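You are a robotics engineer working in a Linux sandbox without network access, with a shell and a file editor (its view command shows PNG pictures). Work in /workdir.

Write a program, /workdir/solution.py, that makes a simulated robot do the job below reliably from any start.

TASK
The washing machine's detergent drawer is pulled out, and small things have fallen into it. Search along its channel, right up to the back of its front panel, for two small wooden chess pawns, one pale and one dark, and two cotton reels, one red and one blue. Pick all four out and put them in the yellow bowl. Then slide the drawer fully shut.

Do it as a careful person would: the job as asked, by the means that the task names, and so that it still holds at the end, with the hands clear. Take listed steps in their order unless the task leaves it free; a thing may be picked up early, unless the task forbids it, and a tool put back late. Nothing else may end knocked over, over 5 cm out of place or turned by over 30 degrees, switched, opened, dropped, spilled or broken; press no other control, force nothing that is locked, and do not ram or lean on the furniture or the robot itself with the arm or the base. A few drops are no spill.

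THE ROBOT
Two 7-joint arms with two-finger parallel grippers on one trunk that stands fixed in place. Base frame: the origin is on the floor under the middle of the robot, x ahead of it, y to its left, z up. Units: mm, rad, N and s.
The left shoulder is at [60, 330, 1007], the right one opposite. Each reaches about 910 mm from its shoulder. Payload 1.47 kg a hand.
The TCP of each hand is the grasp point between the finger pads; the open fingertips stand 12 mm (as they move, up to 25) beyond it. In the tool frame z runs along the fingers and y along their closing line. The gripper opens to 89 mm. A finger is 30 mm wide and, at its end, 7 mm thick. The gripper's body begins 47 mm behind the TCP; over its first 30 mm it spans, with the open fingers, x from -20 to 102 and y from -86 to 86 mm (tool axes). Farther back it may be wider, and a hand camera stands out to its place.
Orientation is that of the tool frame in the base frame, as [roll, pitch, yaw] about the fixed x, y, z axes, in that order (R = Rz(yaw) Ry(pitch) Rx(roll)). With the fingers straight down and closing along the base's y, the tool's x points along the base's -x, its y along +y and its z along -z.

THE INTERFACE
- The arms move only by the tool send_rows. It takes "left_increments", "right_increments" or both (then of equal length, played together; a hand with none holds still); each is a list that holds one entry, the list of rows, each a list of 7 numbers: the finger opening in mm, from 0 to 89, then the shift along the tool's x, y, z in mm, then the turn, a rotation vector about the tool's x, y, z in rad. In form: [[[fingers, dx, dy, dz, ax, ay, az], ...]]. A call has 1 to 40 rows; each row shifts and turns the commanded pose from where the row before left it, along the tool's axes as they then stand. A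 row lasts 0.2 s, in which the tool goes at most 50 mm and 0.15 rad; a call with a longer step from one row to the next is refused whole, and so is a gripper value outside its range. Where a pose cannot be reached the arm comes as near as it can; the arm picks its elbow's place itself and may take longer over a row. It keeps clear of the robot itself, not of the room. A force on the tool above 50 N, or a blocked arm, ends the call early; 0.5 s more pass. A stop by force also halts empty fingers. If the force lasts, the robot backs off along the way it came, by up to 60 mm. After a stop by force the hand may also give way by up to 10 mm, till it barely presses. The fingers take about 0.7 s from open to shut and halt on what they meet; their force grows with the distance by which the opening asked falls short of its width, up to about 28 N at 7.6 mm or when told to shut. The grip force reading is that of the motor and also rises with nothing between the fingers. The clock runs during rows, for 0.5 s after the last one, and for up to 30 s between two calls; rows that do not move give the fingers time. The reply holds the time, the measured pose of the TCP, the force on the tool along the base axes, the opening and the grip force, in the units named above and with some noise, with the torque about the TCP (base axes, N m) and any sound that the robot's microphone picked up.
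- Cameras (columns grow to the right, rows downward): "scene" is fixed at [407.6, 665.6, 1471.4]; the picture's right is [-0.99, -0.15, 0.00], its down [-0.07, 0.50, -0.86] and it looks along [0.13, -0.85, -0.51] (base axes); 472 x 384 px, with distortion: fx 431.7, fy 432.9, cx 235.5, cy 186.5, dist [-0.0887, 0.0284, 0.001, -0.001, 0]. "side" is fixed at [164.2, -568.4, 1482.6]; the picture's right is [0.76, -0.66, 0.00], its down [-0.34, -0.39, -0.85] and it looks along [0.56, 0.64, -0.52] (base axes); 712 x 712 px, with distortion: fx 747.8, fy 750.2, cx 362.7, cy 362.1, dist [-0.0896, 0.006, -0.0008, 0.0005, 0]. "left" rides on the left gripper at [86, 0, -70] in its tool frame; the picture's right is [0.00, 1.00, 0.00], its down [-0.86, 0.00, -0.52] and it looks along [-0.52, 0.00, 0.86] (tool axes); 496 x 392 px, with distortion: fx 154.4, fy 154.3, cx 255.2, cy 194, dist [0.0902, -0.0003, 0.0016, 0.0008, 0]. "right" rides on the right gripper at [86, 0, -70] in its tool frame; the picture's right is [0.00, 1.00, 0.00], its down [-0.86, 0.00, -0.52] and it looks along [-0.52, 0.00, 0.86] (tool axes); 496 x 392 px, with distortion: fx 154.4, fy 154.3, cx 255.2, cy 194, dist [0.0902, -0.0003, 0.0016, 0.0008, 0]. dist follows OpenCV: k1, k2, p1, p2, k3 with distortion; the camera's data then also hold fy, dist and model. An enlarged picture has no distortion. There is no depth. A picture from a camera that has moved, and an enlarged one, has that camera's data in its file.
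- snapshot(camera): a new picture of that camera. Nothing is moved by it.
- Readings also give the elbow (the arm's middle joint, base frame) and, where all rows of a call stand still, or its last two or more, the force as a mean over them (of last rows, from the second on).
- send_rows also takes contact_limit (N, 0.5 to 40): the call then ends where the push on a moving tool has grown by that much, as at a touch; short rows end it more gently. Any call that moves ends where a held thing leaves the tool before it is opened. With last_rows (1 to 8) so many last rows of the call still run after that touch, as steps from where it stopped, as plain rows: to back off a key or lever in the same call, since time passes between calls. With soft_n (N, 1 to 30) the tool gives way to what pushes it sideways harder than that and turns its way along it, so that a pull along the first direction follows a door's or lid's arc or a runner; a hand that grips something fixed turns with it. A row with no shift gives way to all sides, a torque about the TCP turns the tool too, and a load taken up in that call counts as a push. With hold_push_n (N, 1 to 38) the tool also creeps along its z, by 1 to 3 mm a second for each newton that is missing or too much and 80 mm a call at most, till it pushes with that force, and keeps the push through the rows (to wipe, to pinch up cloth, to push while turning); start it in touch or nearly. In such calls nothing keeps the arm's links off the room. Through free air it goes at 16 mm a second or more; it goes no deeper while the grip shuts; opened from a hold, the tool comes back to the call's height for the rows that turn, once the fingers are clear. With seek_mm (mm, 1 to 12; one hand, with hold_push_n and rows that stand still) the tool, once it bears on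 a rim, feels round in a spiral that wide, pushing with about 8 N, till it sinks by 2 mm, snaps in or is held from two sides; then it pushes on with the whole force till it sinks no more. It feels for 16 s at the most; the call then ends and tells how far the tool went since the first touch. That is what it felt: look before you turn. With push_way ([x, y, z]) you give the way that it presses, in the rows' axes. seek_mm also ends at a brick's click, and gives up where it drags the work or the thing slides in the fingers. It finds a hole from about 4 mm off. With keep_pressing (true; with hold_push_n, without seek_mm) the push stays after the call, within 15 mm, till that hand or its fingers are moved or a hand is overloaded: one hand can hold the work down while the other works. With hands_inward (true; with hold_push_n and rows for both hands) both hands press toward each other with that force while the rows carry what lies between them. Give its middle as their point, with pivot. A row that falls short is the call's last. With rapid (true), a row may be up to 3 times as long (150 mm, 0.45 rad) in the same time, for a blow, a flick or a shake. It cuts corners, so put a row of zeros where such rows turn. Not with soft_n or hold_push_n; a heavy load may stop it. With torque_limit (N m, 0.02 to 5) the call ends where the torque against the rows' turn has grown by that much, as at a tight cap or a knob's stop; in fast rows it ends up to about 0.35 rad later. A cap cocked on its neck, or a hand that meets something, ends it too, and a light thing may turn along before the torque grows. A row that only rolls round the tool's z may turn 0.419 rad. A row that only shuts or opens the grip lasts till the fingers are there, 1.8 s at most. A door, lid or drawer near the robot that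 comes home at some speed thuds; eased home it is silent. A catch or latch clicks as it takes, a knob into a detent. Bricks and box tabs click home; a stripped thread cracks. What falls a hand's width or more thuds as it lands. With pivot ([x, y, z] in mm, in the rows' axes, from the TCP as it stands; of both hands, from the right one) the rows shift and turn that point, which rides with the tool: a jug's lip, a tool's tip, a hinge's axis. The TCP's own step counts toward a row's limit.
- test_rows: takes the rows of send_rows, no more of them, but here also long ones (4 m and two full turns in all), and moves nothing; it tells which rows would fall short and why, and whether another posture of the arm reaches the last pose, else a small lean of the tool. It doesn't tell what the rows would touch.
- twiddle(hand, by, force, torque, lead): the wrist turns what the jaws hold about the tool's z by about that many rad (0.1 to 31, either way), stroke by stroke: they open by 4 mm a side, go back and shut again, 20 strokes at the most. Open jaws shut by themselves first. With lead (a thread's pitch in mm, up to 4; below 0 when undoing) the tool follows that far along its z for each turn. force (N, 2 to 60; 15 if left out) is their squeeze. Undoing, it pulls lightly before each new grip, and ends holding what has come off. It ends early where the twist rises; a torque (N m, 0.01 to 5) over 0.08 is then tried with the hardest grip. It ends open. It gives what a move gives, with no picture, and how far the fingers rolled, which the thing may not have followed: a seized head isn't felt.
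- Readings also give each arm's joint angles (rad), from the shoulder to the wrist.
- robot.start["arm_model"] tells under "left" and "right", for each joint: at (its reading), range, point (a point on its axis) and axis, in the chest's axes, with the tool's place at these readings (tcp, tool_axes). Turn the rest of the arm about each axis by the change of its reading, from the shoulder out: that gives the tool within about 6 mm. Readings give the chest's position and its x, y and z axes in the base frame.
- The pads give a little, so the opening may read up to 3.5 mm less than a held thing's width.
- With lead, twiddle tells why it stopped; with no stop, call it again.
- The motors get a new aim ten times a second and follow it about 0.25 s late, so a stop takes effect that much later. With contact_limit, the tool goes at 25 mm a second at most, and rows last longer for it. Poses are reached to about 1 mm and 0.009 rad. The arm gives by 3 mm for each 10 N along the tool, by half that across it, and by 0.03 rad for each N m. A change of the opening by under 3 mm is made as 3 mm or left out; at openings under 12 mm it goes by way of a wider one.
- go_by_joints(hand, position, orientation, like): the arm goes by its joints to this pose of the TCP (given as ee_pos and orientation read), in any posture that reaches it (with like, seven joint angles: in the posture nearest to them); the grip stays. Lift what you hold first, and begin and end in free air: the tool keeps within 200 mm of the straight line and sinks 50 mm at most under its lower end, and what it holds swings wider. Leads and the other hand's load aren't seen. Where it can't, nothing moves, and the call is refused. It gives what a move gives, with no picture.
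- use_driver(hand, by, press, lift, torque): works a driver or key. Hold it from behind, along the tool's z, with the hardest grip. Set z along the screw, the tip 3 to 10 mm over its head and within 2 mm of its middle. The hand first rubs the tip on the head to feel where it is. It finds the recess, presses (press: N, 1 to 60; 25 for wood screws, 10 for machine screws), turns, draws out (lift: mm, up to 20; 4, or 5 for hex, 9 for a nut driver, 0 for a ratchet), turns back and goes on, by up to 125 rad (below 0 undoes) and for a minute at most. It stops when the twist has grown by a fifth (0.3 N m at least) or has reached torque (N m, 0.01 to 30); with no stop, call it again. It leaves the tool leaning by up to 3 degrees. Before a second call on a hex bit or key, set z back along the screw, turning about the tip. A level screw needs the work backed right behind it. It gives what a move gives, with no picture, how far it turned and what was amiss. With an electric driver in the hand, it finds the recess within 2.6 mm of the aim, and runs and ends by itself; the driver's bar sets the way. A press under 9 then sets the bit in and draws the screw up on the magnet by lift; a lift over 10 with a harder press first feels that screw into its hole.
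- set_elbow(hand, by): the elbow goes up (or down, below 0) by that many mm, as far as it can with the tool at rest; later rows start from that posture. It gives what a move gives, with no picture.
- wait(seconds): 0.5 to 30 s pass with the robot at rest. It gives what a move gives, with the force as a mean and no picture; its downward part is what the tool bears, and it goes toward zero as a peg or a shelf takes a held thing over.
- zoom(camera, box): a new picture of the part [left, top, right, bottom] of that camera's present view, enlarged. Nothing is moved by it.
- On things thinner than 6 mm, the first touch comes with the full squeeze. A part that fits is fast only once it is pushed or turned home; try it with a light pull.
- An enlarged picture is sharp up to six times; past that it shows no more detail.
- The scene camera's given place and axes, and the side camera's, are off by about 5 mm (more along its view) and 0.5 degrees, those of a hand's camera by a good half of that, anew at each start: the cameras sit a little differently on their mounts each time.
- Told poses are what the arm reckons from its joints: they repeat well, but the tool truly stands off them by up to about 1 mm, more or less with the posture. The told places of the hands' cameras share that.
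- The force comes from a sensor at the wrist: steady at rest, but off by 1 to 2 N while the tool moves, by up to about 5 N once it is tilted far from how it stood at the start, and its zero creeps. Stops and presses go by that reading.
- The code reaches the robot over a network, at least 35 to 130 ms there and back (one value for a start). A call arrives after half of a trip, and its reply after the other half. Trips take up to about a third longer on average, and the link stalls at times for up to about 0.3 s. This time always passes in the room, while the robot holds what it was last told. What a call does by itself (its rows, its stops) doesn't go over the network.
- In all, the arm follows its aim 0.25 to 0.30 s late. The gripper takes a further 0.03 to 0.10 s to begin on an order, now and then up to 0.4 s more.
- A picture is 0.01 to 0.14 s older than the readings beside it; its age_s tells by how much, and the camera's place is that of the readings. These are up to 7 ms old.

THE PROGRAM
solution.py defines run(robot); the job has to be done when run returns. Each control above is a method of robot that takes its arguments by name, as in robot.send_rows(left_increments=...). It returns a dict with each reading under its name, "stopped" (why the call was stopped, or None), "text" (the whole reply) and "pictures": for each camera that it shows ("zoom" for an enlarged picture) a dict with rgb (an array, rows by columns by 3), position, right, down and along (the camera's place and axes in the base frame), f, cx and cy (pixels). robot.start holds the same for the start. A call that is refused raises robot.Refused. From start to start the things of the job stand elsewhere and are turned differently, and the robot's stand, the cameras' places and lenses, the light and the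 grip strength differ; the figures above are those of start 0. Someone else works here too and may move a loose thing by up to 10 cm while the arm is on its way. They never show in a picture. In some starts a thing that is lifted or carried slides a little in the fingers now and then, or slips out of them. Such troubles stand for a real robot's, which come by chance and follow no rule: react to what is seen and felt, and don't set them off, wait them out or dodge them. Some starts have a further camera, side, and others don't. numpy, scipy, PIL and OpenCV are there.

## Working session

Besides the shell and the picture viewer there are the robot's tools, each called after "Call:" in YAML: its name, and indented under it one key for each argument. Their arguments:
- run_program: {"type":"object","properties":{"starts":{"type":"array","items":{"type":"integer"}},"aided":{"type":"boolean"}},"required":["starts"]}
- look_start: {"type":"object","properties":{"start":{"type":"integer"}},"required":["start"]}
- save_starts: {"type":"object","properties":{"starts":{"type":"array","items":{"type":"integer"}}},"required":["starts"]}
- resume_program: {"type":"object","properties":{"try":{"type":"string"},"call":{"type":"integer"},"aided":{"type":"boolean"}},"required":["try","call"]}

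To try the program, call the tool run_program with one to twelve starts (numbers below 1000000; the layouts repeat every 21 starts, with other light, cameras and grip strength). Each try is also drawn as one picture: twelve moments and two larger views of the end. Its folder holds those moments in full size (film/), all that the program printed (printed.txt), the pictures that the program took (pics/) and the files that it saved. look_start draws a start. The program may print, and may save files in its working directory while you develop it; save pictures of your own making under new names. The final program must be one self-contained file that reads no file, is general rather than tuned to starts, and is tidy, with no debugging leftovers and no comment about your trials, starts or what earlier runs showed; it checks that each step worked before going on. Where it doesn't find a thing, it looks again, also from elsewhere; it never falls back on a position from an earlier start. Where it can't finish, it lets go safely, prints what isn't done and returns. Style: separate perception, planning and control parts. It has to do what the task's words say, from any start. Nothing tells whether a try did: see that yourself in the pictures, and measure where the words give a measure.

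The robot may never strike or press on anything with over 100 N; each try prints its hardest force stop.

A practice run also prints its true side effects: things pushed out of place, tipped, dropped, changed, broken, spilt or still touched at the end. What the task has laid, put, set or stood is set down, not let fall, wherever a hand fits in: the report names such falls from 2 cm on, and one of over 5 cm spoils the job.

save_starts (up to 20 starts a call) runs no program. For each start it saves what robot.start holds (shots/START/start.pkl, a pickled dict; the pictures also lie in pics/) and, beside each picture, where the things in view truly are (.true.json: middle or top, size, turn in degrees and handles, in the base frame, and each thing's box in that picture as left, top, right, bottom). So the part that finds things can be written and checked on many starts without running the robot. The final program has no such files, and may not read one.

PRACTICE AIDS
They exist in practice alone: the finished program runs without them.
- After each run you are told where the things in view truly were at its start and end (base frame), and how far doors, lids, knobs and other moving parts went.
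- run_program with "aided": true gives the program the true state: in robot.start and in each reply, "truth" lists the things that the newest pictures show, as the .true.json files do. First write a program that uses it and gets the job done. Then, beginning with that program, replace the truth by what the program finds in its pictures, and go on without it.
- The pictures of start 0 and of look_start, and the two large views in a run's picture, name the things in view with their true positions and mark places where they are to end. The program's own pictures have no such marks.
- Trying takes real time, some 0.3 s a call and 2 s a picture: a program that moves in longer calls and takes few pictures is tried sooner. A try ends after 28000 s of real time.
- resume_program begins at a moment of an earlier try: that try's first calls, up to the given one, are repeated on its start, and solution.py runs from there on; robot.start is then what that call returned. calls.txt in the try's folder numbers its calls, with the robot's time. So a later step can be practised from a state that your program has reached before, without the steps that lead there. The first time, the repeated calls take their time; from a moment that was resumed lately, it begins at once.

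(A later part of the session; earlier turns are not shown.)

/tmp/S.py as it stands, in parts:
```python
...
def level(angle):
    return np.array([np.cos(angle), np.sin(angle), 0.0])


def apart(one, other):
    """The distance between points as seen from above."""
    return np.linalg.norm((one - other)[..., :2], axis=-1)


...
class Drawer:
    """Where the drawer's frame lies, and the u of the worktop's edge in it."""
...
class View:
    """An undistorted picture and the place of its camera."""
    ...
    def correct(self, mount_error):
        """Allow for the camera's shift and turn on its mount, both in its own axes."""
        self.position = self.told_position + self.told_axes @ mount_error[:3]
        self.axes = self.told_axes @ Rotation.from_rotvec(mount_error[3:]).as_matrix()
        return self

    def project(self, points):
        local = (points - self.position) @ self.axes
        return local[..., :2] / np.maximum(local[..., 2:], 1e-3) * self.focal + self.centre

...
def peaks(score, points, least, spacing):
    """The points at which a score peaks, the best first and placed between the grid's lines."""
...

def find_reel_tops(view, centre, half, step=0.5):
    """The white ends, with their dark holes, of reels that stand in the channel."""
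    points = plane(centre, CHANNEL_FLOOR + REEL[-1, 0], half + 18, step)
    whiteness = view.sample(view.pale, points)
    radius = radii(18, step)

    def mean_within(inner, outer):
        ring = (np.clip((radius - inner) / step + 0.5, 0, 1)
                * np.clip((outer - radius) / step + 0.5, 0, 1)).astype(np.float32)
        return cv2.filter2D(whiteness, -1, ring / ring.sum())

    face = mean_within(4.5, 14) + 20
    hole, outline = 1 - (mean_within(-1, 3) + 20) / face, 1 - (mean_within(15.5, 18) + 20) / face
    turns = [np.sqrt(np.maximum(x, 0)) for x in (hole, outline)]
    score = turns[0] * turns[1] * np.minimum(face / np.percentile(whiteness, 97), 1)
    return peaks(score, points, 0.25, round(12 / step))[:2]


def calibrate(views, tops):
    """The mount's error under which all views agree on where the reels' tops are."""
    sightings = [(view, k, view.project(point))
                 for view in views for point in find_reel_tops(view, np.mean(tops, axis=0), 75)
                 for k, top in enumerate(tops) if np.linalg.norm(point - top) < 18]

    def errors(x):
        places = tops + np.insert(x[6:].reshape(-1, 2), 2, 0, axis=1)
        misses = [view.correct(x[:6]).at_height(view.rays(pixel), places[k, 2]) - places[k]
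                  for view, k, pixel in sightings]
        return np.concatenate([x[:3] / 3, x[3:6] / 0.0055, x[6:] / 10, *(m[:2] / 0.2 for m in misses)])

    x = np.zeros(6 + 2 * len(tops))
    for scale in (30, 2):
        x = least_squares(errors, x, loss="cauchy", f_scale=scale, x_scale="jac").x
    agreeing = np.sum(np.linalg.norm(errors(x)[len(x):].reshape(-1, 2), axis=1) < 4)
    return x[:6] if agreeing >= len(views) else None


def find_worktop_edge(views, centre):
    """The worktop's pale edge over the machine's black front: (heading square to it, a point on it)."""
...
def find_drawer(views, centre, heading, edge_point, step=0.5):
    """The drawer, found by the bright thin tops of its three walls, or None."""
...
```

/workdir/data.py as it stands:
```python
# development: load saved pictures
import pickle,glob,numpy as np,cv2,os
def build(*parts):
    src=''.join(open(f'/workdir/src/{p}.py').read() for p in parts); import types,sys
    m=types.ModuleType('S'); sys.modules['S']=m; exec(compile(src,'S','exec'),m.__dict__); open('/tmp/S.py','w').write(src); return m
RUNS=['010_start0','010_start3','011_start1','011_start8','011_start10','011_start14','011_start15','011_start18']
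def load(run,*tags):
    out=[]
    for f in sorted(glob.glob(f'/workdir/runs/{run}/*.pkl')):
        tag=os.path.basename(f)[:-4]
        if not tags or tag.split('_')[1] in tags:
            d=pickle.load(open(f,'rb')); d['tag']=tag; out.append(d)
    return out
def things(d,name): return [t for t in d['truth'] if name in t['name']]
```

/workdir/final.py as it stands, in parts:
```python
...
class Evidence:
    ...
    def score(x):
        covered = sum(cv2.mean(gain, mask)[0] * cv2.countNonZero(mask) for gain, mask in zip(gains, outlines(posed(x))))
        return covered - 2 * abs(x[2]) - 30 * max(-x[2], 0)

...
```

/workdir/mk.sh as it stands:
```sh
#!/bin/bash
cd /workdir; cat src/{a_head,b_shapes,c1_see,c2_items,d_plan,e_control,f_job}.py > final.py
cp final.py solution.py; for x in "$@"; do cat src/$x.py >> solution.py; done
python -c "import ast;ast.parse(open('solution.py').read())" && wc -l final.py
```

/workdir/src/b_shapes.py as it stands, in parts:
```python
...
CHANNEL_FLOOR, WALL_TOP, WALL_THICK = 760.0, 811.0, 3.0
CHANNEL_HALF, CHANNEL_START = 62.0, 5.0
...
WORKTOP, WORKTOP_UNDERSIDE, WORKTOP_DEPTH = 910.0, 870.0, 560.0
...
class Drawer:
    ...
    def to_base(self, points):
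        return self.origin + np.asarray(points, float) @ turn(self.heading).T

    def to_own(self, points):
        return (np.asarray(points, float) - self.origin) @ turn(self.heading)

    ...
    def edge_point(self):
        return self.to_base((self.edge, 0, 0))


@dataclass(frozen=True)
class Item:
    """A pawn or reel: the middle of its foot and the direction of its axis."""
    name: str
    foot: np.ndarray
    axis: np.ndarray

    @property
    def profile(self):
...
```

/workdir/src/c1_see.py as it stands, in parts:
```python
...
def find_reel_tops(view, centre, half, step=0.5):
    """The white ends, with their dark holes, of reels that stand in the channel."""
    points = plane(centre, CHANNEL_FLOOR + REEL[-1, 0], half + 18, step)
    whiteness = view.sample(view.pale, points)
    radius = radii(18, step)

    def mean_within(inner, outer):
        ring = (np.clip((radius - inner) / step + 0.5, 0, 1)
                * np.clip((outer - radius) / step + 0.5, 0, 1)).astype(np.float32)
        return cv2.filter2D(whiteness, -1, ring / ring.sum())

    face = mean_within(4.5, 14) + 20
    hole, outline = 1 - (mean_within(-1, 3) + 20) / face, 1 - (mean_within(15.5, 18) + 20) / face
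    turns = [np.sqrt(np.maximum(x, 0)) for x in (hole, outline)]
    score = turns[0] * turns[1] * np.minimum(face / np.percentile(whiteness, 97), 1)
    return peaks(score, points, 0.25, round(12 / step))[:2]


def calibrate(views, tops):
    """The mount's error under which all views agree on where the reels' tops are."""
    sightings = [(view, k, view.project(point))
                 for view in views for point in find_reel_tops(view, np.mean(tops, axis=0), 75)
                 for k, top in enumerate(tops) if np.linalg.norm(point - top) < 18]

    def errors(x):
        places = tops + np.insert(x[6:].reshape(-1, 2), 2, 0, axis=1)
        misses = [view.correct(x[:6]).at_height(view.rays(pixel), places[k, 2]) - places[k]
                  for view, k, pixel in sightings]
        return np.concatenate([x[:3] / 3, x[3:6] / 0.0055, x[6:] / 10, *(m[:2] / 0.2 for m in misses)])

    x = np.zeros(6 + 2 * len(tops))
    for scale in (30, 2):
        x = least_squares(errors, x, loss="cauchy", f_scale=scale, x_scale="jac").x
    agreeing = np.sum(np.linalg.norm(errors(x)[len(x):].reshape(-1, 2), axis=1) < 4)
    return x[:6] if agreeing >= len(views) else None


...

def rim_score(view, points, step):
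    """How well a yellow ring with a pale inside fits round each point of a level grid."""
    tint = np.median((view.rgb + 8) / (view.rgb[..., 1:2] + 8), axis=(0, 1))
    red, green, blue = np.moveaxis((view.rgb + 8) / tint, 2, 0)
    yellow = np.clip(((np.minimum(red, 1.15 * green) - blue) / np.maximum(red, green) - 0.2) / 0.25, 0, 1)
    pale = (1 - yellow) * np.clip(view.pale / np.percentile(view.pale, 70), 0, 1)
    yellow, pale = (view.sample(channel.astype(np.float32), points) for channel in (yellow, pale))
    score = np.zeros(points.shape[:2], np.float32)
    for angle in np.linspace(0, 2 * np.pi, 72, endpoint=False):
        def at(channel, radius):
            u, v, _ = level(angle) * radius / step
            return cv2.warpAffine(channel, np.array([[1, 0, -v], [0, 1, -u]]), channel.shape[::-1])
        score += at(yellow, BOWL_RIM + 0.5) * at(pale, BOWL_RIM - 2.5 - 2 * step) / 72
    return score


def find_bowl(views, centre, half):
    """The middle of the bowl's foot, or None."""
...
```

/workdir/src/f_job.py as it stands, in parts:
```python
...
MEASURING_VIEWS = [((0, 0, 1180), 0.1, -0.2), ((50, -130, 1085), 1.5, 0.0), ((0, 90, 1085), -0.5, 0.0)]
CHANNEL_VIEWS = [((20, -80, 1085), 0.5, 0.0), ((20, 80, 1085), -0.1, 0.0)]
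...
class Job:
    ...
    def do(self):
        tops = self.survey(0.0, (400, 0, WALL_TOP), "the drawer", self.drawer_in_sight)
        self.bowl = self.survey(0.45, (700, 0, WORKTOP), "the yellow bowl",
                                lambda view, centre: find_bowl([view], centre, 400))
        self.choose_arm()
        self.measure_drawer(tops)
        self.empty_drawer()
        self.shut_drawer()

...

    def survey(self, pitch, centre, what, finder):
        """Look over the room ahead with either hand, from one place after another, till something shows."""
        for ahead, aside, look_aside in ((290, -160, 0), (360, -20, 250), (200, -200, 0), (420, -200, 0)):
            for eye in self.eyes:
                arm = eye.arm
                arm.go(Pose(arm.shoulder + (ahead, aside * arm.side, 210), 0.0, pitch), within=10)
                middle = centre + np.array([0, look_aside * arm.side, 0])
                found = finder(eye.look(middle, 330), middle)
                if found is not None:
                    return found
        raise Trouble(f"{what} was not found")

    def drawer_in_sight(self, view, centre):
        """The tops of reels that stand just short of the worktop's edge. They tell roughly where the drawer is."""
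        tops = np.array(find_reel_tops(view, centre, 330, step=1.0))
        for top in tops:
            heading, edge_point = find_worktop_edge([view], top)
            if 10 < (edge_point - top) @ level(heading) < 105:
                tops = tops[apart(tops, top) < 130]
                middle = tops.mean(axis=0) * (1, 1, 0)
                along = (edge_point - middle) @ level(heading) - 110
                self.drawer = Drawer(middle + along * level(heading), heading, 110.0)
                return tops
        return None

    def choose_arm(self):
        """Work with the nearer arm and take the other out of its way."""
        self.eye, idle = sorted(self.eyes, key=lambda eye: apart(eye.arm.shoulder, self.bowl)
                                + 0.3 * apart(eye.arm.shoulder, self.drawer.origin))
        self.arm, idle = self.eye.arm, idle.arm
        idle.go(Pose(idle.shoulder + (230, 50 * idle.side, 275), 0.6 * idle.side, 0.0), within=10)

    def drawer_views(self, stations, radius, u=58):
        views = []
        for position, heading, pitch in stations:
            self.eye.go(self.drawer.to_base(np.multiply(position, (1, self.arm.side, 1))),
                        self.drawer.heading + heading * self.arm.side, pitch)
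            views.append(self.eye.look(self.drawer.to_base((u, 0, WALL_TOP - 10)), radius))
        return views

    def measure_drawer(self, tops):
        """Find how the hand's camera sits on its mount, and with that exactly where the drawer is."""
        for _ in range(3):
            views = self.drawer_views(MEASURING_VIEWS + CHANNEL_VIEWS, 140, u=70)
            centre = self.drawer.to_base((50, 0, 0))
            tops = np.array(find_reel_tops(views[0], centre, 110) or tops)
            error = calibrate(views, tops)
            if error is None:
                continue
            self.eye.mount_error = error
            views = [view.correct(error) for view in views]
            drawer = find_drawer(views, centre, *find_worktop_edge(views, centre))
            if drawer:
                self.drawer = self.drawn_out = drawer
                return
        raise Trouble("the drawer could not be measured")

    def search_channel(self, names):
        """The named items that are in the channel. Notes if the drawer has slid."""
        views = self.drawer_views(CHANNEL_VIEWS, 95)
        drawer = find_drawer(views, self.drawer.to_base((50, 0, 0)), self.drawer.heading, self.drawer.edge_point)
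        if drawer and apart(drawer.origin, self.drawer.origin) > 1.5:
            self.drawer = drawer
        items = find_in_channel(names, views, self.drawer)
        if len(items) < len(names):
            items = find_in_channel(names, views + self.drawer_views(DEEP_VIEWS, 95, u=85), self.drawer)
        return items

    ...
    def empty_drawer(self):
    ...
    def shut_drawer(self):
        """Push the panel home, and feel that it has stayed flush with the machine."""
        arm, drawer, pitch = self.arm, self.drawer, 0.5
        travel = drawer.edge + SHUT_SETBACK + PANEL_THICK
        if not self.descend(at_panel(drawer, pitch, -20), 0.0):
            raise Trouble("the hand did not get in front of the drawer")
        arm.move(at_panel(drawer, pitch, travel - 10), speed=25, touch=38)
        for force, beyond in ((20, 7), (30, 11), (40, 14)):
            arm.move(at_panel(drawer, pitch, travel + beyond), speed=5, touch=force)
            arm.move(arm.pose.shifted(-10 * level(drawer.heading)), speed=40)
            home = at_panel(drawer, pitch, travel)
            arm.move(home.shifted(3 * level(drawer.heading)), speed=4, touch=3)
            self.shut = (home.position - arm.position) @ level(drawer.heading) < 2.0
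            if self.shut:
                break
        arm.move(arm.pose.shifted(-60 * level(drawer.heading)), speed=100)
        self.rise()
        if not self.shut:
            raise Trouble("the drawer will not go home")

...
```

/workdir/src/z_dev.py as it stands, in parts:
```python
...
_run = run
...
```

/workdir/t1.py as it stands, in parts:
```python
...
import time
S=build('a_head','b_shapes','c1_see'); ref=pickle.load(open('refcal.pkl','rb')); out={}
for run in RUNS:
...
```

View /workdir/pics/m.png

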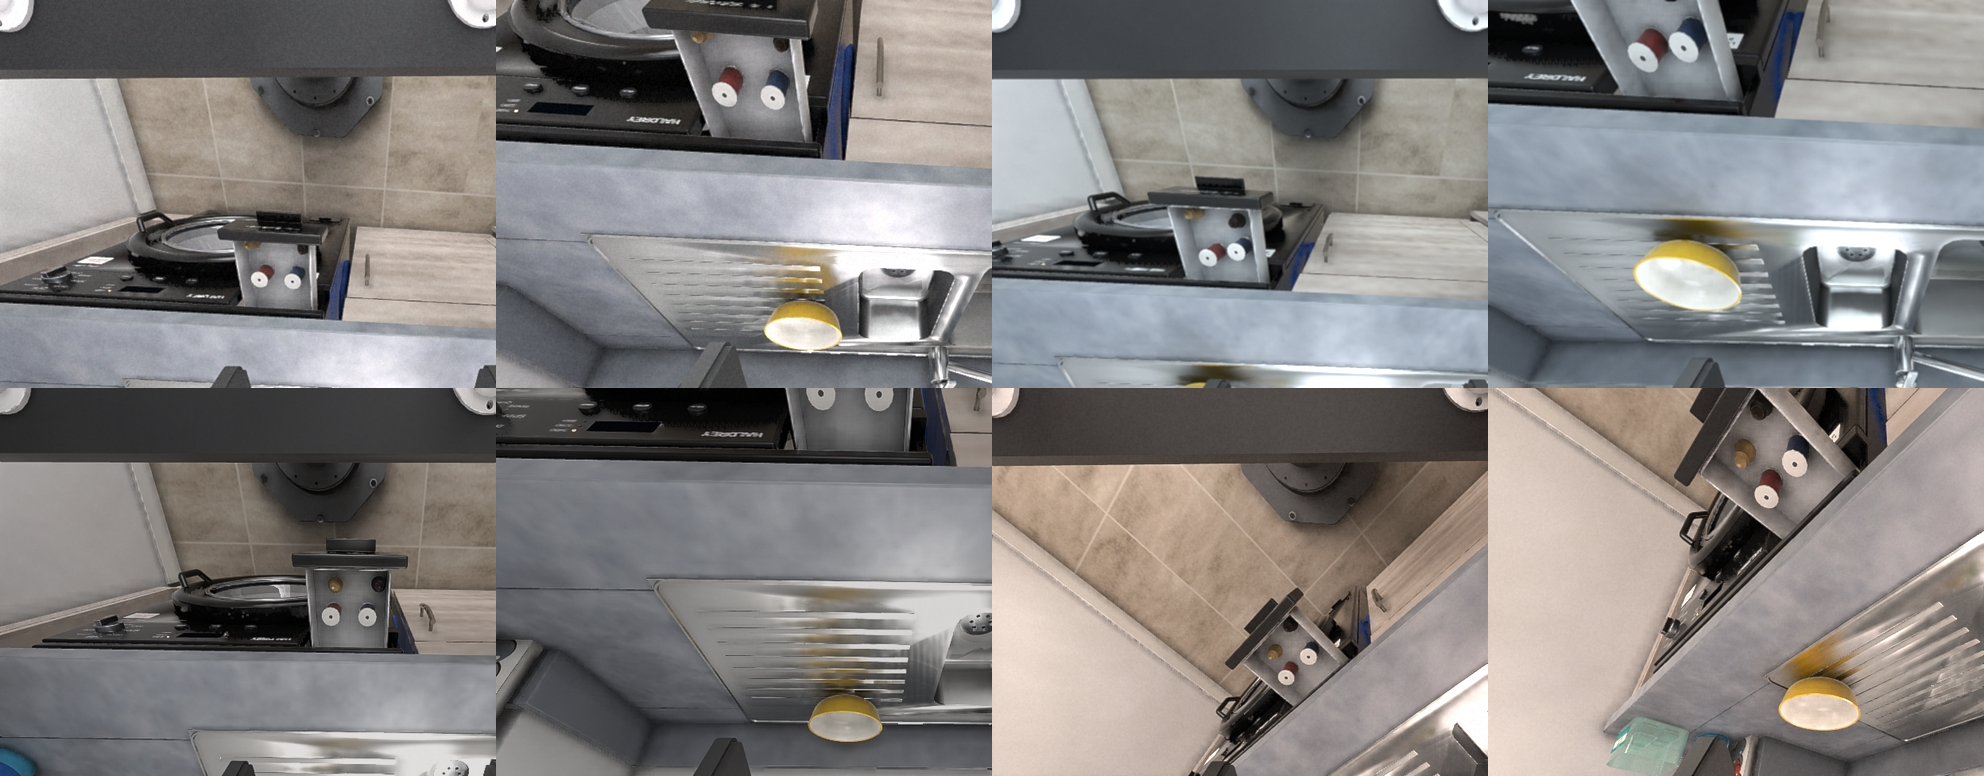

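```bash
cd /workdir && cat >> data.py <<'E'
def views(S,run,ns=None):
    out=[]
    for f in sorted(glob.glob(f'/workdir/runs/{run}/*_v.pkl'),key=lambda f:int(os.path.basename(f).split('_')[0])):
        n=int(os.path.basename(f).split('_')[0])
        if ns is None or n in ns:
            d=pickle.load(open(f,'rb')); v=S.View(d['pic']).correct(d['error']); v.d=d; v.n=n
            v.drawer=d['drawer'] and S.Drawer(*d['drawer']); out.append(v)
    return out
E
cat > t5.py <<'E'
from data import *
S=build('a_head','b_shapes','c1_see')
src=open('/tmp/S.py').read()
exec(src[src.index('def find_reel_tops'):src.index('def calibrate')].replace("return peaks(score, points, 0.25, round(12 / step))[:2]","return [(p,score.flat[np.argmin(apart(points,p))]) for p in peaks(score, points, 0.15, round(12 / step))[:5]]").replace('find_reel_tops','frt'),S.__dict__)
for r in sorted(glob.glob('runs/01[34]*')):
    v=views(S,r[5:],[0])[0]
    print(r,round(v.focal))
    for p,s in S.frt(v,np.array([400,0,0]),330,1.0):
        h,e=S.find_worktop_edge([v],p)
        d=S.find_drawer([v],p,h,e,1.0)
        print('   ',p[:2].round(),round(float(s),2),v.project(p).round(),round(np.degrees(h)),round((e-p)@S.level(h)), d and (d.origin.round(),round(d.edge)))
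E
python t5.py
```

```text
runs/013_start0 286
    [504. -35.] 0.39 [258. 298.] -6 39 (array([434.,   3.,   0.]), 113)
    [510.  24.] 0.36 [290. 301.] -6 39 (array([434.,   3.,   0.]), 113)
    [138. 311.] 0.35 [484.  26.] 0 62 None
    [382. -56.] 0.31 [231. 232.] 85 22 (array([ 367., -124.,    0.]), 92)
    [445. -71.] 0.25 [231. 268.] -6 94 (array([434.,   3.,   0.]), 113)
runs/013_start3 286
    [303.  74.] 0.33 [304. 178.] -3 37 (array([231., 107.,   0.]), 111)
    [316. 140.] 0.3 [348. 188.] -2 27 (array([231., 107.,   0.]), 111)
    [135. 312.] 0.22 [486.  23.] 0 63 None
    [129. 270.] 0.16 [452.  16.] 0 68 None
    [ 280. -114.] 0.16 [174. 161.] 0 -84 None
runs/014_start1 286
    [377. 107.] 0.39 [330. 228.] -1 38 (array([303., 139.,   0.]), 113)
    [378. 167.] 0.39 [367. 229.] -1 38 (array([303., 139.,   0.]), 112)
    [723. 339.] 0.25 [443. 385.] -2 -130 None
    [130. 314.] 0.25 [489.  16.] 0 63 None
    [130. 279.] 0.19 [459.  16.] 0 63 None
runs/014_start10 286
    [485.  34.] 0.45 [294. 289.] 42 38 (array([409.,   6.,   0.]), 114)
    [445.  78.] 0.4 [316. 268.] 42 38 (array([409.,   6.,   0.]), 113)
    [126. 309.] 0.31 [486.  13.] 42 56 None
    [548. -76.] 0.25 [241. 318.] 42 66 (array([535., -52.,   0.]), 58)
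    [112. 282.] 0.25 [465.  -4.] 42 85 None
runs/014_start11 286
    [132. 309.] 0.36 [483.  19.] 0 64 None
    [415. -42.] 0.34 [244. 252.] -3 38 (array([340., -68.,   0.]), 112)
    [426. -94.] 0.33 [215. 258.] -3 25 (array([340., -68.,   0.]), 112)
    [129. 268.] 0.23 [449.  16.] 0 67 None
    [ 128. -270.] 0.22 [-3. 15.] 0 68 None
runs/014_start14 286
    [340.  34.] 0.32 [281. 205.] -1 37 (array([266.,  66.,   0.]), 112)
    [341.  94.] 0.31 [319. 206.] -1 38 (array([266.,  66.,   0.]), 112)
    [133. 313.] 0.21 [487.  21.] 0 63 None
    [309. -13.] 0.2 [247. 183.] -1 68 (array([266.,  66.,   0.]), 112)
    [129. 273.] 0.18 [454.  16.] 0 67 None
runs/014_start18 286
    [448. -74.] 0.43 [229. 269.] -1 31 (array([366., -25.,   0.]), 114)
    [441.   3.] 0.39 [272. 266.] -1 39 (array([366., -25.,   0.]), 114)
    [131. 311.] 0.38 [486.  18.] 0 64 None
    [129. 273.] 0.24 [455.  16.] 0 66 None
    [ 126. -270.] 0.23 [-3. 12.] 0 69 None
runs/014_start8 286
    [131. 310.] 0.41 [485.  17.] 0 63 None
    [467. -26.] 0.39 [259. 279.] -4 38 (array([394.,   9.,   0.]), 113)
    [470.  33.] 0.35 [292. 281.] -3 38 (array([394.,   9.,   0.]), 112)
    [130. 273.] 0.21 [454.  16.] 0 64 None
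    [126. 325.] 0.21 [498.  11.] 0 68 None
```

```bash
cd /workdir && python - <<'E'
p='src/c1_see.py'; s=open(p).read()
s=s.replace('''    turns = [np.sqrt(np.maximum(x, 0)) for x in (hole, outline)]
    score = turns[0] * turns[1] * np.minimum(face / np.percentile(whiteness, 97), 1)
    return peaks(score, points, 0.25, round(12 / step))[:2]
''','''    score = np.sqrt(hole.clip(0) * outline.clip(0)) * np.minimum(face / np.percentile(whiteness, 97), 1)
    return peaks(score, points, 0.22, round(12 / step))[:6]
''')
s=s.replace('''def rim_score(''','''def find_drawer_roughly(view, centre, half):
    """The drawer in a wide view: the walls round the most of what look like reels' tops. Or None."""
    tops = find_reel_tops(view, centre, half, step=1.0)
    drawers = [find_drawer([view], top, *find_worktop_edge([view], top), step=1.0) for top in tops]
    return max((drawer for drawer, top in zip(drawers, tops) if drawer and drawer.holds(top)),
               key=lambda drawer: sum(map(drawer.holds, tops)), default=None)


def rim_score(''')
s=s.replace('''def calibrate(views, tops):
    """The mount's error under which all views agree on where the reels' tops are."""
''','''def calibrate(views, drawer):
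    """The mount's error under which all views agree on where the reels' tops are, or None."""
    tops = np.array([top for top in find_reel_tops(views[0], drawer.middle, 90) if drawer.holds(top)][:2])
    if not len(tops):
        return None
''')
s=s.replace("for view in views for point in find_reel_tops(view, np.mean(tops, axis=0), 75)","for view in views for point in find_reel_tops(view, np.mean(tops, axis=0), 75)[:2]")
open(p,'w').write(s)
p='src/b_shapes.py'; s=open(p).read()
s=s.replace('''        return self.to_base((self.edge, 0, 0))
''','''        return self.to_base((self.edge, 0, 0))

    @property
    def middle(self):
        return self.to_base((self.edge / 2, 0, 0))

    def holds(self, point):
        """Whether a point is over the open part of the channel."""
        u, v, _ = self.to_own(point)
        return bool(CHANNEL_START < u < self.edge and abs(v) < CHANNEL_HALF)
''')
open(p,'w').write(s)
p='src/f_job.py'; s=open(p).read()
old=s[s.index("        tops = self.survey("):s.index("        self.empty_drawer()")]
s=s.replace(old,'''        self.drawer = self.survey("the drawer", (400, 0, WALL_TOP), 0.0,
                                  lambda view, centre: find_drawer_roughly(view, centre, 330))
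        self.bowl = self.survey("the yellow bowl", (700, 0, WORKTOP), 0.45,
                                lambda view, centre: find_bowl([view], centre, 400))
        self.choose_arm()
        self.measure_drawer()
''')
s=s.replace("def survey(self, pitch, centre, what, finder):","def survey(self, what, centre, pitch, finder):")
old=s[s.index("    def drawer_in_sight("):s.index("    def choose_arm(")]
s=s.replace(old,'')
s=s.replace("def measure_drawer(self, tops):","def measure_drawer(self):")
old=s[s.index("        for _ in range(3):\n            views = self.drawer_views(MEAS"):s.index("            if drawer:\n                self.drawer = self.drawn_out")]
s=s.replace(old,'''        stations = MEASURING_VIEWS + CHANNEL_VIEWS
        for first in range(4):
            views = self.drawer_views(stations[first:] + stations[:first], 140, u=70)
            error = calibrate(views, self.drawer)
            if error is None:
                continue
            self.eye.mount_error = error
            views = [view.correct(error) for view in views]
            drawer = find_drawer(views, self.drawer.middle, *find_worktop_edge(views, self.drawer.middle))
''')
s=s.replace("find_drawer(views, self.drawer.to_base((50, 0, 0)), self.drawer.heading","find_drawer(views, self.drawer.middle, self.drawer.heading")
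s=s.replace("((20, 7), (30, 11), (40, 14))","((30, 11), (40, 14), (40, 14))").replace("level(drawer.heading) < 2.0","level(drawer.heading) < 2.5")
open(p,'w').write(s)
E
cat > t5.py <<'E'
from data import *
import time
S=build('a_head','b_shapes','c1_see')
for r in sorted(glob.glob('runs/01[34]*')):
    vs=views(S,r[5:],range(7)); t=time.time()
    d=S.find_drawer_roughly(vs[0],np.array([400,0,0]),330)
    print(r,d.origin.round(),round(np.degrees(d.heading),1),round(d.edge,1),round(time.time()-t,1),end=' ')
    for k in (0,1,2):
        w=vs[2:]; w=w[k:]+w[:k]
        e=S.calibrate([v.correct(np.zeros(6)) for v in w],d); print(e is not None and (e*[1,1,1,300,300,300]).round(1),end=' ')
    print()
E
python t5.py; ./mk.sh z_dev
```

```text
runs/013_start0 [434.   3.   0.] -6.1 112.7 2.6 [-1.3 -1.6 -3.6  1.9  0.8 -0.3] [-1.4 -1.6 -3.6  1.9  0.8 -0.3] [-1.4 -1.7 -3.6  1.8  0.8 -0.3] 
runs/013_start3 [231. 107.   0.] -2.6 110.8 1.4 [ 0.  -1.6 -1.8  1.2  0.1 -0.7] [ 0.  -1.6 -1.8  1.2  0.1 -0.7] [ 0.1 -1.6 -1.8  1.2  0.1 -0.7] 
runs/014_start1 [303. 139.   0.] -1.0 112.5 1.8 [ 0.1 -0.2 -1.4 -1.  -0.6 -0.2] [ 0.1 -0.1 -1.4 -0.9 -0.6 -0.2] [ 0.1 -0.1 -1.4 -0.9 -0.6 -0.2] 
runs/014_start10 [409.   6.   0.] 42.1 113.5 2.7 [ 2.4  0.6  2.3 -0.1 -2.1  2.5] [ 2.4  0.6  2.3 -0.1 -2.1  2.5] [ 2.5  0.6  2.3 -0.1 -2.1  2.5] 
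runs/014_start11 [340. -68.   0.] -2.8 112.4 1.8 False False False 
runs/014_start14 [266.  66.   0.] -1.1 111.9 0.9 [-1.8 -0.5 -3.1  1.1  0.8 -0.5] [-1.8 -0.5 -3.1  1.1  0.8 -0.5] [-1.8 -0.5 -3.1  1.1  0.8 -0.5] 
runs/014_start18 [366. -25.   0.] -1.4 113.6 2.6 [-2.5 -2.7 -3.7  1.2 -0.4  0.9] [-2.5 -2.7 -3.7  1.1 -0.4  0.9] [-2.5 -2.7 -3.7  1.1 -0.4  0.9] 
runs/014_start8 [394.   9.   0.] -3.6 112.7 1.3 False False False 
1285 final.pyS:294: RuntimeWarning: divide by zero encountered in divide
```

```bash
cd /workdir && sed -i 's|np.minimum(face / np.percentile(whiteness, 97), 1)|np.minimum(face / (np.percentile(whiteness, 97) + 1), 1)|' src/c1_see.py && ./mk.sh z_dev && cat > lg.sh <<'E'
#!/bin/bash
# short log: lg.sh RUN
for d in /workdir/runs/$1_start*; do echo "== $(basename $d)"; grep -v '^\.\.\.' $d/printed.txt | grep -v -E '\] (survey|channel)|heard: thud' | sed -E 's/(  plan [-0-9.]+ z[0-9]+;)+/+/' | awk '/\] bowl/ && !/UNSEEN/{last=$0; next} /shut gap/ && last{print last; last=""} {print}' | cut -c1-170; done
E
chmod +x lg.sh
```

```text
1285 final.py
```

Call:
run_program:
  starts: [8,11,3,2,4,5,6,7,9,12]

```text
start 8: the program crashed; ended at 1 s after 2 calls; force stops 0; side effects: none; picture: runs/015_start8/film.png
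truly, at the start (base frame, mm): chess pawn middle [410.0, -41.0, 780.0], turned 26.0 degrees; cereal bowl middle [829.0, 23.0, 940.0], turned -167.0 degrees; chess pawn middle [420.0, 52.0, 780.0], turned 163.0 degrees; cotton reel middle [468.0, -28.0, 784.0], turned -94.0 degrees; cotton reel middle [472.0, 32.0, 784.0], turned -94.0 degrees; detergent drawer middle [426.0, 7.0, 780.0], slid to 130.0 (shut 0.0, open 130.0)
truly, at the end (base frame, mm): chess pawn middle [410.0, -41.0, 780.0], turned 26.0 degrees; cereal bowl middle [829.0, 23.0, 940.0], turned -167.0 degrees; chess pawn middle [420.0, 52.0, 780.0], turned 163.0 degrees; cotton reel middle [468.0, -28.0, 784.0], turned -94.0 degrees; cotton reel middle [472.0, 32.0, 784.0], turned -94.0 degrees; detergent drawer middle [426.0, 7.0, 780.0], slid to 130.0 (shut 0.0, open 130.0)
truly, parts that move: detergent drawer slides from 0 (shut) to 130 (open) mm: 130 at the start, 130 to 130 on the way, 130 at the end
AttributeError: 'Drawer' object has no attribute 'rint'

The above exception was the direct cause of the following exception:

Traceback (most recent call last):
  File "solution.py", line 1333, in run
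    _run(robot)
    ~~~~^^^^^^^
  File "solution.py", line 1281, in run
    job.do()
    ~~~~~~^^
  File "solution.py", line 913, in do
    self.drawer = self.survey("the drawer", (400, 0, WALL_TOP), 0.0,
                  ~~~~~~~~~~~^^^^^^^^^^^^^^^^^^^^^^^^^^^^^^^^^^^^^^^
  File "solution.py", line 1300, in g
    if after: after(self, r, *a, **k)
              ~~~~~^^^^^^^^^^^^^^^^^^
  File "solution.py", line 1315, in <lambda>
    _wrap(Job, 'survey', lambda s, r, *a: _log('survey', _N[0], np.round(r).tolist()))
                                                                ~~~~~~~~^^^
TypeError: loop of ufunc does not support argument 0 of type Drawer which has no callable rint method

start 11: the program crashed; ended at 2 s after 2 calls; force stops 0; side effects: none; picture: runs/015_start11/film.png
truly, at the start (base frame, mm): chess pawn middle [354.0, -110.0, 780.0], turned -16.0 degrees; cereal bowl middle [657.0, -94.0, 940.0], turned -69.0 degrees; chess pawn middle [370.0, -40.0, 780.0], turned -93.0 degrees; cotton reel middle [423.0, -89.0, 784.0], turned 17.0 degrees; cotton reel middle [413.0, -38.0, 784.0], turned -93.0 degrees; detergent drawer middle [367.0, -63.0, 780.0], slid to 130.0 (shut 0.0, open 130.0)
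truly, at the end (base frame, mm): chess pawn middle [354.0, -110.0, 780.0], turned -16.0 degrees; cereal bowl middle [657.0, -94.0, 940.0], turned -69.0 degrees; chess pawn middle [370.0, -40.0, 780.0], turned -93.0 degrees; cotton reel middle [423.0, -89.0, 784.0], turned 17.0 degrees; cotton reel middle [413.0, -38.0, 784.0], turned -93.0 degrees; detergent drawer middle [367.0, -63.0, 780.0], slid to 130.0 (shut 0.0, open 130.0)
truly, parts that move: detergent drawer slides from 0 (shut) to 130 (open) mm: 130 at the start, 130 to 130 on the way, 130 at the end
AttributeError: 'Drawer' object has no attribute 'rint'

The above exception was the direct cause of the following exception:

Traceback (most recent call last):
  File "solution.py", line 1333, in run
    _run(robot)
    ~~~~^^^^^^^
  File "solution.py", line 1281, in run
    job.do()
    ~~~~~~^^
  File "solution.py", line 913, in do
    self.drawer = self.survey("the drawer", (400, 0, WALL_TOP), 0.0,
                  ~~~~~~~~~~~^^^^^^^^^^^^^^^^^^^^^^^^^^^^^^^^^^^^^^^
  File "solution.py", line 1300, in g
    if after: after(self, r, *a, **k)
              ~~~~~^^^^^^^^^^^^^^^^^^
  File "solution.py", line 1315, in <lambda>
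    _wrap(Job, 'survey', lambda s, r, *a: _log('survey', _N[0], np.round(r).tolist()))
                                                                ~~~~~~~~^^^
TypeError: loop of ufunc does not support argument 0 of type Drawer which has no callable rint method

start 3: the program crashed; ended at 2 s after 2 calls; force stops 0; side effects: none; picture: runs/015_start3/film.png
truly, at the start (base frame, mm): chess pawn middle [256.0, 81.0, 780.0], turned -92.0 degrees; cereal bowl middle [569.0, -51.0, 940.0], turned 136.0 degrees; chess pawn middle [246.0, 150.0, 780.0], turned -27.0 degrees; cotton reel middle [299.0, 74.0, 784.0], turned -92.0 degrees; cotton reel middle [312.0, 140.0, 784.0], turned 172.0 degrees; detergent drawer middle [256.0, 108.0, 780.0], slid to 130.0 (shut 0.0, open 130.0)
truly, at the end (base frame, mm): chess pawn middle [256.0, 81.0, 780.0], turned -92.0 degrees; cereal bowl middle [569.0, -51.0, 940.0], turned 136.0 degrees; chess pawn middle [246.0, 150.0, 780.0], turned -27.0 degrees; cotton reel middle [299.0, 74.0, 784.0], turned -92.0 degrees; cotton reel middle [312.0, 140.0, 784.0], turned 172.0 degrees; detergent drawer middle [256.0, 108.0, 780.0], slid to 130.0 (shut 0.0, open 130.0)
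truly, parts that move: detergent drawer slides from 0 (shut) to 130 (open) mm: 130 at the start, 130 to 130 on the way, 130 at the end
AttributeError: 'Drawer' object has no attribute 'rint'

The above exception was the direct cause of the following exception:

Traceback (most recent call last):
  File "solution.py", line 1333, in run
    _run(robot)
    ~~~~^^^^^^^
  File "solution.py", line 1281, in run
    job.do()
    ~~~~~~^^
  File "solution.py", line 913, in do
    self.drawer = self.survey("the drawer", (400, 0, WALL_TOP), 0.0,
                  ~~~~~~~~~~~^^^^^^^^^^^^^^^^^^^^^^^^^^^^^^^^^^^^^^^
  File "solution.py", line 1300, in g
    if after: after(self, r, *a, **k)
              ~~~~~^^^^^^^^^^^^^^^^^^
  File "solution.py", line 1315, in <lambda>
    _wrap(Job, 'survey', lambda s, r, *a: _log('survey', _N[0], np.round(r).tolist()))
                                                                ~~~~~~~~^^^
TypeError: loop of ufunc does not support argument 0 of type Drawer which has no callable rint method

start 2: the program crashed; ended at 2 s after 2 calls; force stops 0; side effects: none; picture: runs/015_start2/film.png
truly, at the start (base frame, mm): chess pawn middle [383.0, 27.0, 780.0], turned -89.0 degrees; cereal bowl middle [760.0, 58.0, 940.0], turned -12.0 degrees; chess pawn middle [382.0, 77.0, 780.0], turned -89.0 degrees; cotton reel middle [426.0, 23.0, 784.0], turned -89.0 degrees; cotton reel middle [425.0, 83.0, 784.0], turned -89.0 degrees; detergent drawer middle [381.0, 55.0, 780.0], slid to 130.0 (shut 0.0, open 130.0)
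truly, at the end (base frame, mm): chess pawn middle [383.0, 27.0, 780.0], turned -89.0 degrees; cereal bowl middle [760.0, 58.0, 940.0], turned -12.0 degrees; chess pawn middle [382.0, 77.0, 780.0], turned -89.0 degrees; cotton reel middle [426.0, 23.0, 784.0], turned -89.0 degrees; cotton reel middle [425.0, 83.0, 784.0], turned -89.0 degrees; detergent drawer middle [381.0, 55.0, 780.0], slid to 130.0 (shut 0.0, open 130.0)
truly, parts that move: detergent drawer slides from 0 (shut) to 130 (open) mm: 130 at the start, 130 to 130 on the way, 130 at the end
AttributeError: 'Drawer' object has no attribute 'rint'

The above exception was the direct cause of the following exception:

Traceback (most recent call last):
  File "solution.py", line 1333, in run
    _run(robot)
    ~~~~^^^^^^^
  File "solution.py", line 1281, in run
    job.do()
    ~~~~~~^^
  File "solution.py", line 913, in do
    self.drawer = self.survey("the drawer", (400, 0, WALL_TOP), 0.0,
                  ~~~~~~~~~~~^^^^^^^^^^^^^^^^^^^^^^^^^^^^^^^^^^^^^^^
  File "solution.py", line 1300, in g
    if after: after(self, r, *a, **k)
              ~~~~~^^^^^^^^^^^^^^^^^^
  File "solution.py", line 1315, in <lambda>
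    _wrap(Job, 'survey', lambda s, r, *a: _log('survey', _N[0], np.round(r).tolist()))
                                                                ~~~~~~~~^^^
TypeError: loop of ufunc does not support argument 0 of type Drawer which has no callable rint method

start 4: the program crashed; ended at 2 s after 2 calls; force stops 0; side effects: none; picture: runs/015_start4/film.png
truly, at the start (base frame, mm): chess pawn middle [343.0, 104.0, 780.0], turned -85.0 degrees; cereal bowl middle [584.0, 105.0, 940.0], turned -86.0 degrees; chess pawn middle [339.0, 154.0, 780.0], turned -85.0 degrees; cotton reel middle [386.0, 103.0, 784.0], turned -85.0 degrees; cotton reel middle [381.0, 163.0, 784.0], turned -85.0 degrees; detergent drawer middle [339.0, 131.0, 780.0], slid to 130.0 (shut 0.0, open 130.0); washing machine delay button middle [435.0, -52.0, 752.0], slid to -0.0 (shut 0.0, open 2.0); washing machine speed button middle [440.0, -116.0, 752.0], slid to -0.0 (shut 0.0, open 2.0); washing machine start button middle [445.0, -181.0, 752.0], slid to -0.0 (shut 0.0, open 2.0)
truly, at the end (base frame, mm): chess pawn middle [343.0, 104.0, 780.0], turned -85.0 degrees; cereal bowl middle [584.0, 105.0, 940.0], turned -86.0 degrees; chess pawn middle [339.0, 154.0, 780.0], turned -85.0 degrees; cotton reel middle [386.0, 103.0, 784.0], turned -85.0 degrees; cotton reel middle [381.0, 163.0, 784.0], turned -85.0 degrees; detergent drawer middle [339.0, 131.0, 780.0], slid to 130.0 (shut 0.0, open 130.0); washing machine delay button middle [435.0, -52.0, 752.0], slid to -0.0 (shut 0.0, open 2.0); washing machine speed button middle [440.0, -116.0, 752.0], slid to -0.0 (shut 0.0, open 2.0); washing machine start button middle [445.0, -181.0, 752.0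], slid to -0.0 (shut 0.0, open 2.0)
truly, parts that move: detergent drawer slides from 0 (shut) to 130 (open) mm: 130 at the start, 130 to 130 on the way, 130 at the end; washing machine delay button slides from 0 (shut) to 2 (open) mm: -0 at the start, -0 to -0 on the way, -0 at the end; washing machine speed button slides from 0 (shut) to 2 (open) mm: -0 at the start, -0 to -0 on the way, -0 at the end; washing machine start button slides from 0 (shut) to 2 (open) mm: -0 at the start, -0 to -0 on the way, -0 at the end
AttributeError: 'Drawer' object has no attribute 'rint'

The above exception was the direct cause of the following exception:

Traceback (most recent call last):
  File "solution.py", line 1333, in run
    _run(robot)
    ~~~~^^^^^^^
  File "solution.py", line 1281, in run
    job.do()
    ~~~~~~^^
  File "solution.py", line 913, in do
    self.drawer = self.survey("the drawer", (400, 0, WALL_TOP), 0.0,
                  ~~~~~~~~~~~^^^^^^^^^^^^^^^^^^^^^^^^^^^^^^^^^^^^^^^
  File "solution.py", line 1300, in g
    if after: after(self, r, *a, **k)
              ~~~~~^^^^^^^^^^^^^^^^^^
  File "solution.py", line 1315, in <lambda>
    _wrap(Job, 'survey', lambda s, r, *a: _log('survey', _N[0], np.round(r).tolist()))
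                                                                ~~~~~~~~^^^
TypeError: loop of ufunc does not support argument 0 of type Drawer which has no callable rint method

start 5: the program crashed; ended at 2 s after 2 calls; force stops 0; side effects: none; picture: runs/015_start5/film.png
truly, at the start (base frame, mm): chess pawn middle [352.0, 78.0, 780.0], turned -88.0 degrees; cereal bowl middle [628.0, 161.0, 940.0], turned -92.0 degrees; chess pawn middle [351.0, 128.0, 780.0], turned -88.0 degrees; cotton reel middle [395.0, 75.0, 784.0], turned -88.0 degrees; cotton reel middle [394.0, 135.0, 784.0], turned -88.0 degrees; detergent drawer middle [350.0, 106.0, 780.0], slid to 130.0 (shut 0.0, open 130.0)
truly, at the end (base frame, mm): chess pawn middle [352.0, 78.0, 780.0], turned -88.0 degrees; cereal bowl middle [628.0, 161.0, 940.0], turned -92.0 degrees; chess pawn middle [351.0, 128.0, 780.0], turned -88.0 degrees; cotton reel middle [395.0, 75.0, 784.0], turned -88.0 degrees; cotton reel middle [394.0, 135.0, 784.0], turned -88.0 degrees; detergent drawer middle [350.0, 106.0, 780.0], slid to 130.0 (shut 0.0, open 130.0)
truly, parts that move: detergent drawer slides from 0 (shut) to 130 (open) mm: 130 at the start, 130 to 130 on the way, 130 at the end
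AttributeError: 'Drawer' object has no attribute 'rint'

The above exception was the direct cause of the following exception:

Traceback (most recent call last):
  File "solution.py", line 1333, in run
    _run(robot)
    ~~~~^^^^^^^
  File "solution.py", line 1281, in run
    job.do()
    ~~~~~~^^
  File "solution.py", line 913, in do
    self.drawer = self.survey("the drawer", (400, 0, WALL_TOP), 0.0,
                  ~~~~~~~~~~~^^^^^^^^^^^^^^^^^^^^^^^^^^^^^^^^^^^^^^^
  File "solution.py", line 1300, in g
    if after: after(self, r, *a, **k)
              ~~~~~^^^^^^^^^^^^^^^^^^
  File "solution.py", line 1315, in <lambda>
    _wrap(Job, 'survey', lambda s, r, *a: _log('survey', _N[0], np.round(r).tolist()))
                                                                ~~~~~~~~^^^
TypeError: loop of ufunc does not support argument 0 of type Drawer which has no callable rint method

start 6: the program crashed; ended at 2 s after 2 calls; force stops 0; side effects: none; picture: runs/015_start6/film.png
truly, at the start (base frame, mm): chess pawn middle [326.0, -36.0, 780.0], turned -93.0 degrees; cereal bowl middle [791.0, -77.0, 940.0], turned 178.0 degrees; chess pawn middle [329.0, 14.0, 780.0], turned -93.0 degrees; cotton reel middle [369.0, -43.0, 784.0], turned -93.0 degrees; cotton reel middle [372.0, 17.0, 784.0], turned -93.0 degrees; detergent drawer middle [327.0, -8.0, 780.0], slid to 130.0 (shut 0.0, open 130.0)
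truly, at the end (base frame, mm): chess pawn middle [326.0, -36.0, 780.0], turned -93.0 degrees; cereal bowl middle [791.0, -77.0, 940.0], turned 178.0 degrees; chess pawn middle [329.0, 14.0, 780.0], turned -93.0 degrees; cotton reel middle [369.0, -43.0, 784.0], turned -93.0 degrees; cotton reel middle [372.0, 17.0, 784.0], turned -93.0 degrees; detergent drawer middle [327.0, -8.0, 780.0], slid to 130.0 (shut 0.0, open 130.0)
truly, parts that move: detergent drawer slides from 0 (shut) to 130 (open) mm: 130 at the start, 130 to 130 on the way, 130 at the end
AttributeError: 'Drawer' object has no attribute 'rint'

The above exception was the direct cause of the following exception:

Traceback (most recent call last):
  File "solution.py", line 1333, in run
    _run(robot)
    ~~~~^^^^^^^
  File "solution.py", line 1281, in run
    job.do()
    ~~~~~~^^
  File "solution.py", line 913, in do
    self.drawer = self.survey("the drawer", (400, 0, WALL_TOP), 0.0,
                  ~~~~~~~~~~~^^^^^^^^^^^^^^^^^^^^^^^^^^^^^^^^^^^^^^^
  File "solution.py", line 1300, in g
    if after: after(self, r, *a, **k)
              ~~~~~^^^^^^^^^^^^^^^^^^
  File "solution.py", line 1315, in <lambda>
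    _wrap(Job, 'survey', lambda s, r, *a: _log('survey', _N[0], np.round(r).tolist()))
                                                                ~~~~~~~~^^^
TypeError: loop of ufunc does not support argument 0 of type Drawer which has no callable rint method

start 7: the program crashed; ended at 2 s after 2 calls; force stops 0; side effects: none; picture: runs/015_start7/film.png
truly, at the start (base frame, mm): chess pawn middle [295.0, 151.0, 780.0], turned -85.0 degrees; cereal bowl middle [677.0, 18.0, 940.0], turned 125.0 degrees; chess pawn middle [291.0, 201.0, 780.0], turned -85.0 degrees; cotton reel middle [338.0, 150.0, 784.0], turned -85.0 degrees; cotton reel middle [333.0, 210.0, 784.0], turned -85.0 degrees; detergent drawer middle [291.0, 179.0, 780.0], slid to 130.0 (shut 0.0, open 130.0)
truly, at the end (base frame, mm): chess pawn middle [295.0, 151.0, 780.0], turned -85.0 degrees; cereal bowl middle [677.0, 18.0, 940.0], turned 125.0 degrees; chess pawn middle [291.0, 201.0, 780.0], turned -85.0 degrees; cotton reel middle [338.0, 150.0, 784.0], turned -85.0 degrees; cotton reel middle [333.0, 210.0, 784.0], turned -85.0 degrees; detergent drawer middle [291.0, 179.0, 780.0], slid to 130.0 (shut 0.0, open 130.0)
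truly, parts that move: detergent drawer slides from 0 (shut) to 130 (open) mm: 130 at the start, 130 to 130 on the way, 130 at the end
AttributeError: 'Drawer' object has no attribute 'rint'

The above exception was the direct cause of the following exception:

Traceback (most recent call last):
  File "solution.py", line 1333, in run
    _run(robot)
    ~~~~^^^^^^^
  File "solution.py", line 1281, in run
    job.do()
    ~~~~~~^^
  File "solution.py", line 913, in do
    self.drawer = self.survey("the drawer", (400, 0, WALL_TOP), 0.0,
                  ~~~~~~~~~~~^^^^^^^^^^^^^^^^^^^^^^^^^^^^^^^^^^^^^^^
  File "solution.py", line 1300, in g
    if after: after(self, r, *a, **k)
              ~~~~~^^^^^^^^^^^^^^^^^^
  File "solution.py", line 1315, in <lambda>
    _wrap(Job, 'survey', lambda s, r, *a: _log('survey', _N[0], np.round(r).tolist()))
                                                                ~~~~~~~~^^^
TypeError: loop of ufunc does not support argument 0 of type Drawer which has no callable rint method

start 9: the program crashed; ended at 2 s after 2 calls; force stops 0; side effects: none; picture: runs/015_start9/film.png
truly, at the start (base frame, mm): chess pawn middle [311.0, 29.0, 780.0], turned -96.0 degrees; cereal bowl middle [681.0, 5.0, 940.0], turned -121.0 degrees; chess pawn middle [316.0, 78.0, 780.0], turned -96.0 degrees; cotton reel middle [353.0, 19.0, 784.0], turned -96.0 degrees; cotton reel middle [360.0, 79.0, 784.0], turned -96.0 degrees; detergent drawer middle [313.0, 56.0, 780.0], slid to 130.0 (shut 0.0, open 130.0)
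truly, at the end (base frame, mm): chess pawn middle [311.0, 29.0, 780.0], turned -96.0 degrees; cereal bowl middle [681.0, 5.0, 940.0], turned -121.0 degrees; chess pawn middle [316.0, 78.0, 780.0], turned -96.0 degrees; cotton reel middle [353.0, 19.0, 784.0], turned -96.0 degrees; cotton reel middle [360.0, 79.0, 784.0], turned -96.0 degrees; detergent drawer middle [313.0, 56.0, 780.0], slid to 130.0 (shut 0.0, open 130.0)
truly, parts that move: detergent drawer slides from 0 (shut) to 130 (open) mm: 130 at the start, 130 to 130 on the way, 130 at the end
AttributeError: 'Drawer' object has no attribute 'rint'

The above exception was the direct cause of the following exception:

Traceback (most recent call last):
  File "solution.py", line 1333, in run
    _run(robot)
    ~~~~^^^^^^^
  File "solution.py", line 1281, in run
    job.do()
    ~~~~~~^^
  File "solution.py", line 913, in do
    self.drawer = self.survey("the drawer", (400, 0, WALL_TOP), 0.0,
                  ~~~~~~~~~~~^^^^^^^^^^^^^^^^^^^^^^^^^^^^^^^^^^^^^^^
  File "solution.py", line 1300, in g
    if after: after(self, r, *a, **k)
              ~~~~~^^^^^^^^^^^^^^^^^^
  File "solution.py", line 1315, in <lambda>
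    _wrap(Job, 'survey', lambda s, r, *a: _log('survey', _N[0], np.round(r).tolist()))
                                                                ~~~~~~~~^^^
TypeError: loop of ufunc does not support argument 0 of type Drawer which has no callable rint method

start 12: the program crashed; ended at 2 s after 2 calls; force stops 0; side effects: none; picture: runs/015_start12/film.png
truly, at the start (base frame, mm): chess pawn middle [307.0, 82.0, 780.0], turned -106.0 degrees; cereal bowl middle [584.0, 2.0, 940.0], turned 60.0 degrees; chess pawn middle [318.0, 134.0, 780.0], turned -93.0 degrees; cotton reel middle [358.0, 77.0, 784.0], turned -93.0 degrees; cotton reel middle [361.0, 137.0, 784.0], turned -93.0 degrees; detergent drawer middle [316.0, 111.0, 780.0], slid to 130.0 (shut 0.0, open 130.0)
truly, at the end (base frame, mm): chess pawn middle [307.0, 82.0, 780.0], turned -106.0 degrees; cereal bowl middle [584.0, 2.0, 940.0], turned 60.0 degrees; chess pawn middle [318.0, 134.0, 780.0], turned -93.0 degrees; cotton reel middle [358.0, 77.0, 784.0], turned -93.0 degrees; cotton reel middle [361.0, 137.0, 784.0], turned -93.0 degrees; detergent drawer middle [316.0, 111.0, 780.0], slid to 130.0 (shut 0.0, open 130.0)
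truly, parts that move: detergent drawer slides from 0 (shut) to 130 (open) mm: 130 at the start, 130 to 130 on the way, 130 at the end
AttributeError: 'Drawer' object has no attribute 'rint'

The above exception was the direct cause of the following exception:

Traceback (most recent call last):
  File "solution.py", line 1333, in run
    _run(robot)
    ~~~~^^^^^^^
  File "solution.py", line 1281, in run
    job.do()
    ~~~~~~^^
  File "solution.py", line 913, in do
    self.drawer = self.survey("the drawer", (400, 0, WALL_TOP), 0.0,
                  ~~~~~~~~~~~^^^^^^^^^^^^^^^^^^^^^^^^^^^^^^^^^^^^^^^
  File "solution.py", line 1300, in g
    if after: after(self, r, *a, **k)
              ~~~~~^^^^^^^^^^^^^^^^^^
  File "solution.py", line 1315, in <lambda>
    _wrap(Job, 'survey', lambda s, r, *a: _log('survey', _N[0], np.round(r).tolist()))
                                                                ~~~~~~~~^^^
TypeError: loop of ufunc does not support argument 0 of type Drawer which has no callable rint method
```

```bash
cd /workdir && python - <<'E'
p='src/z_dev.py'; s=open(p).read()
s=s.replace("_N[0], np.round(r).tolist()))","_N[0], np.round(getattr(r, 'origin', r)).tolist()))")
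s=s.replace("""    _run(robot)
""","""    try: _run(robot)
    except Exception:
        import traceback; print('CRASH', traceback.format_exc())
""")
open(p,'w').write(s)
E
./mk.sh z_dev; python -m pyflakes final.py 2>&1 | head
```

```text
1285 final.py
python3.13: No module named pyflakes
```

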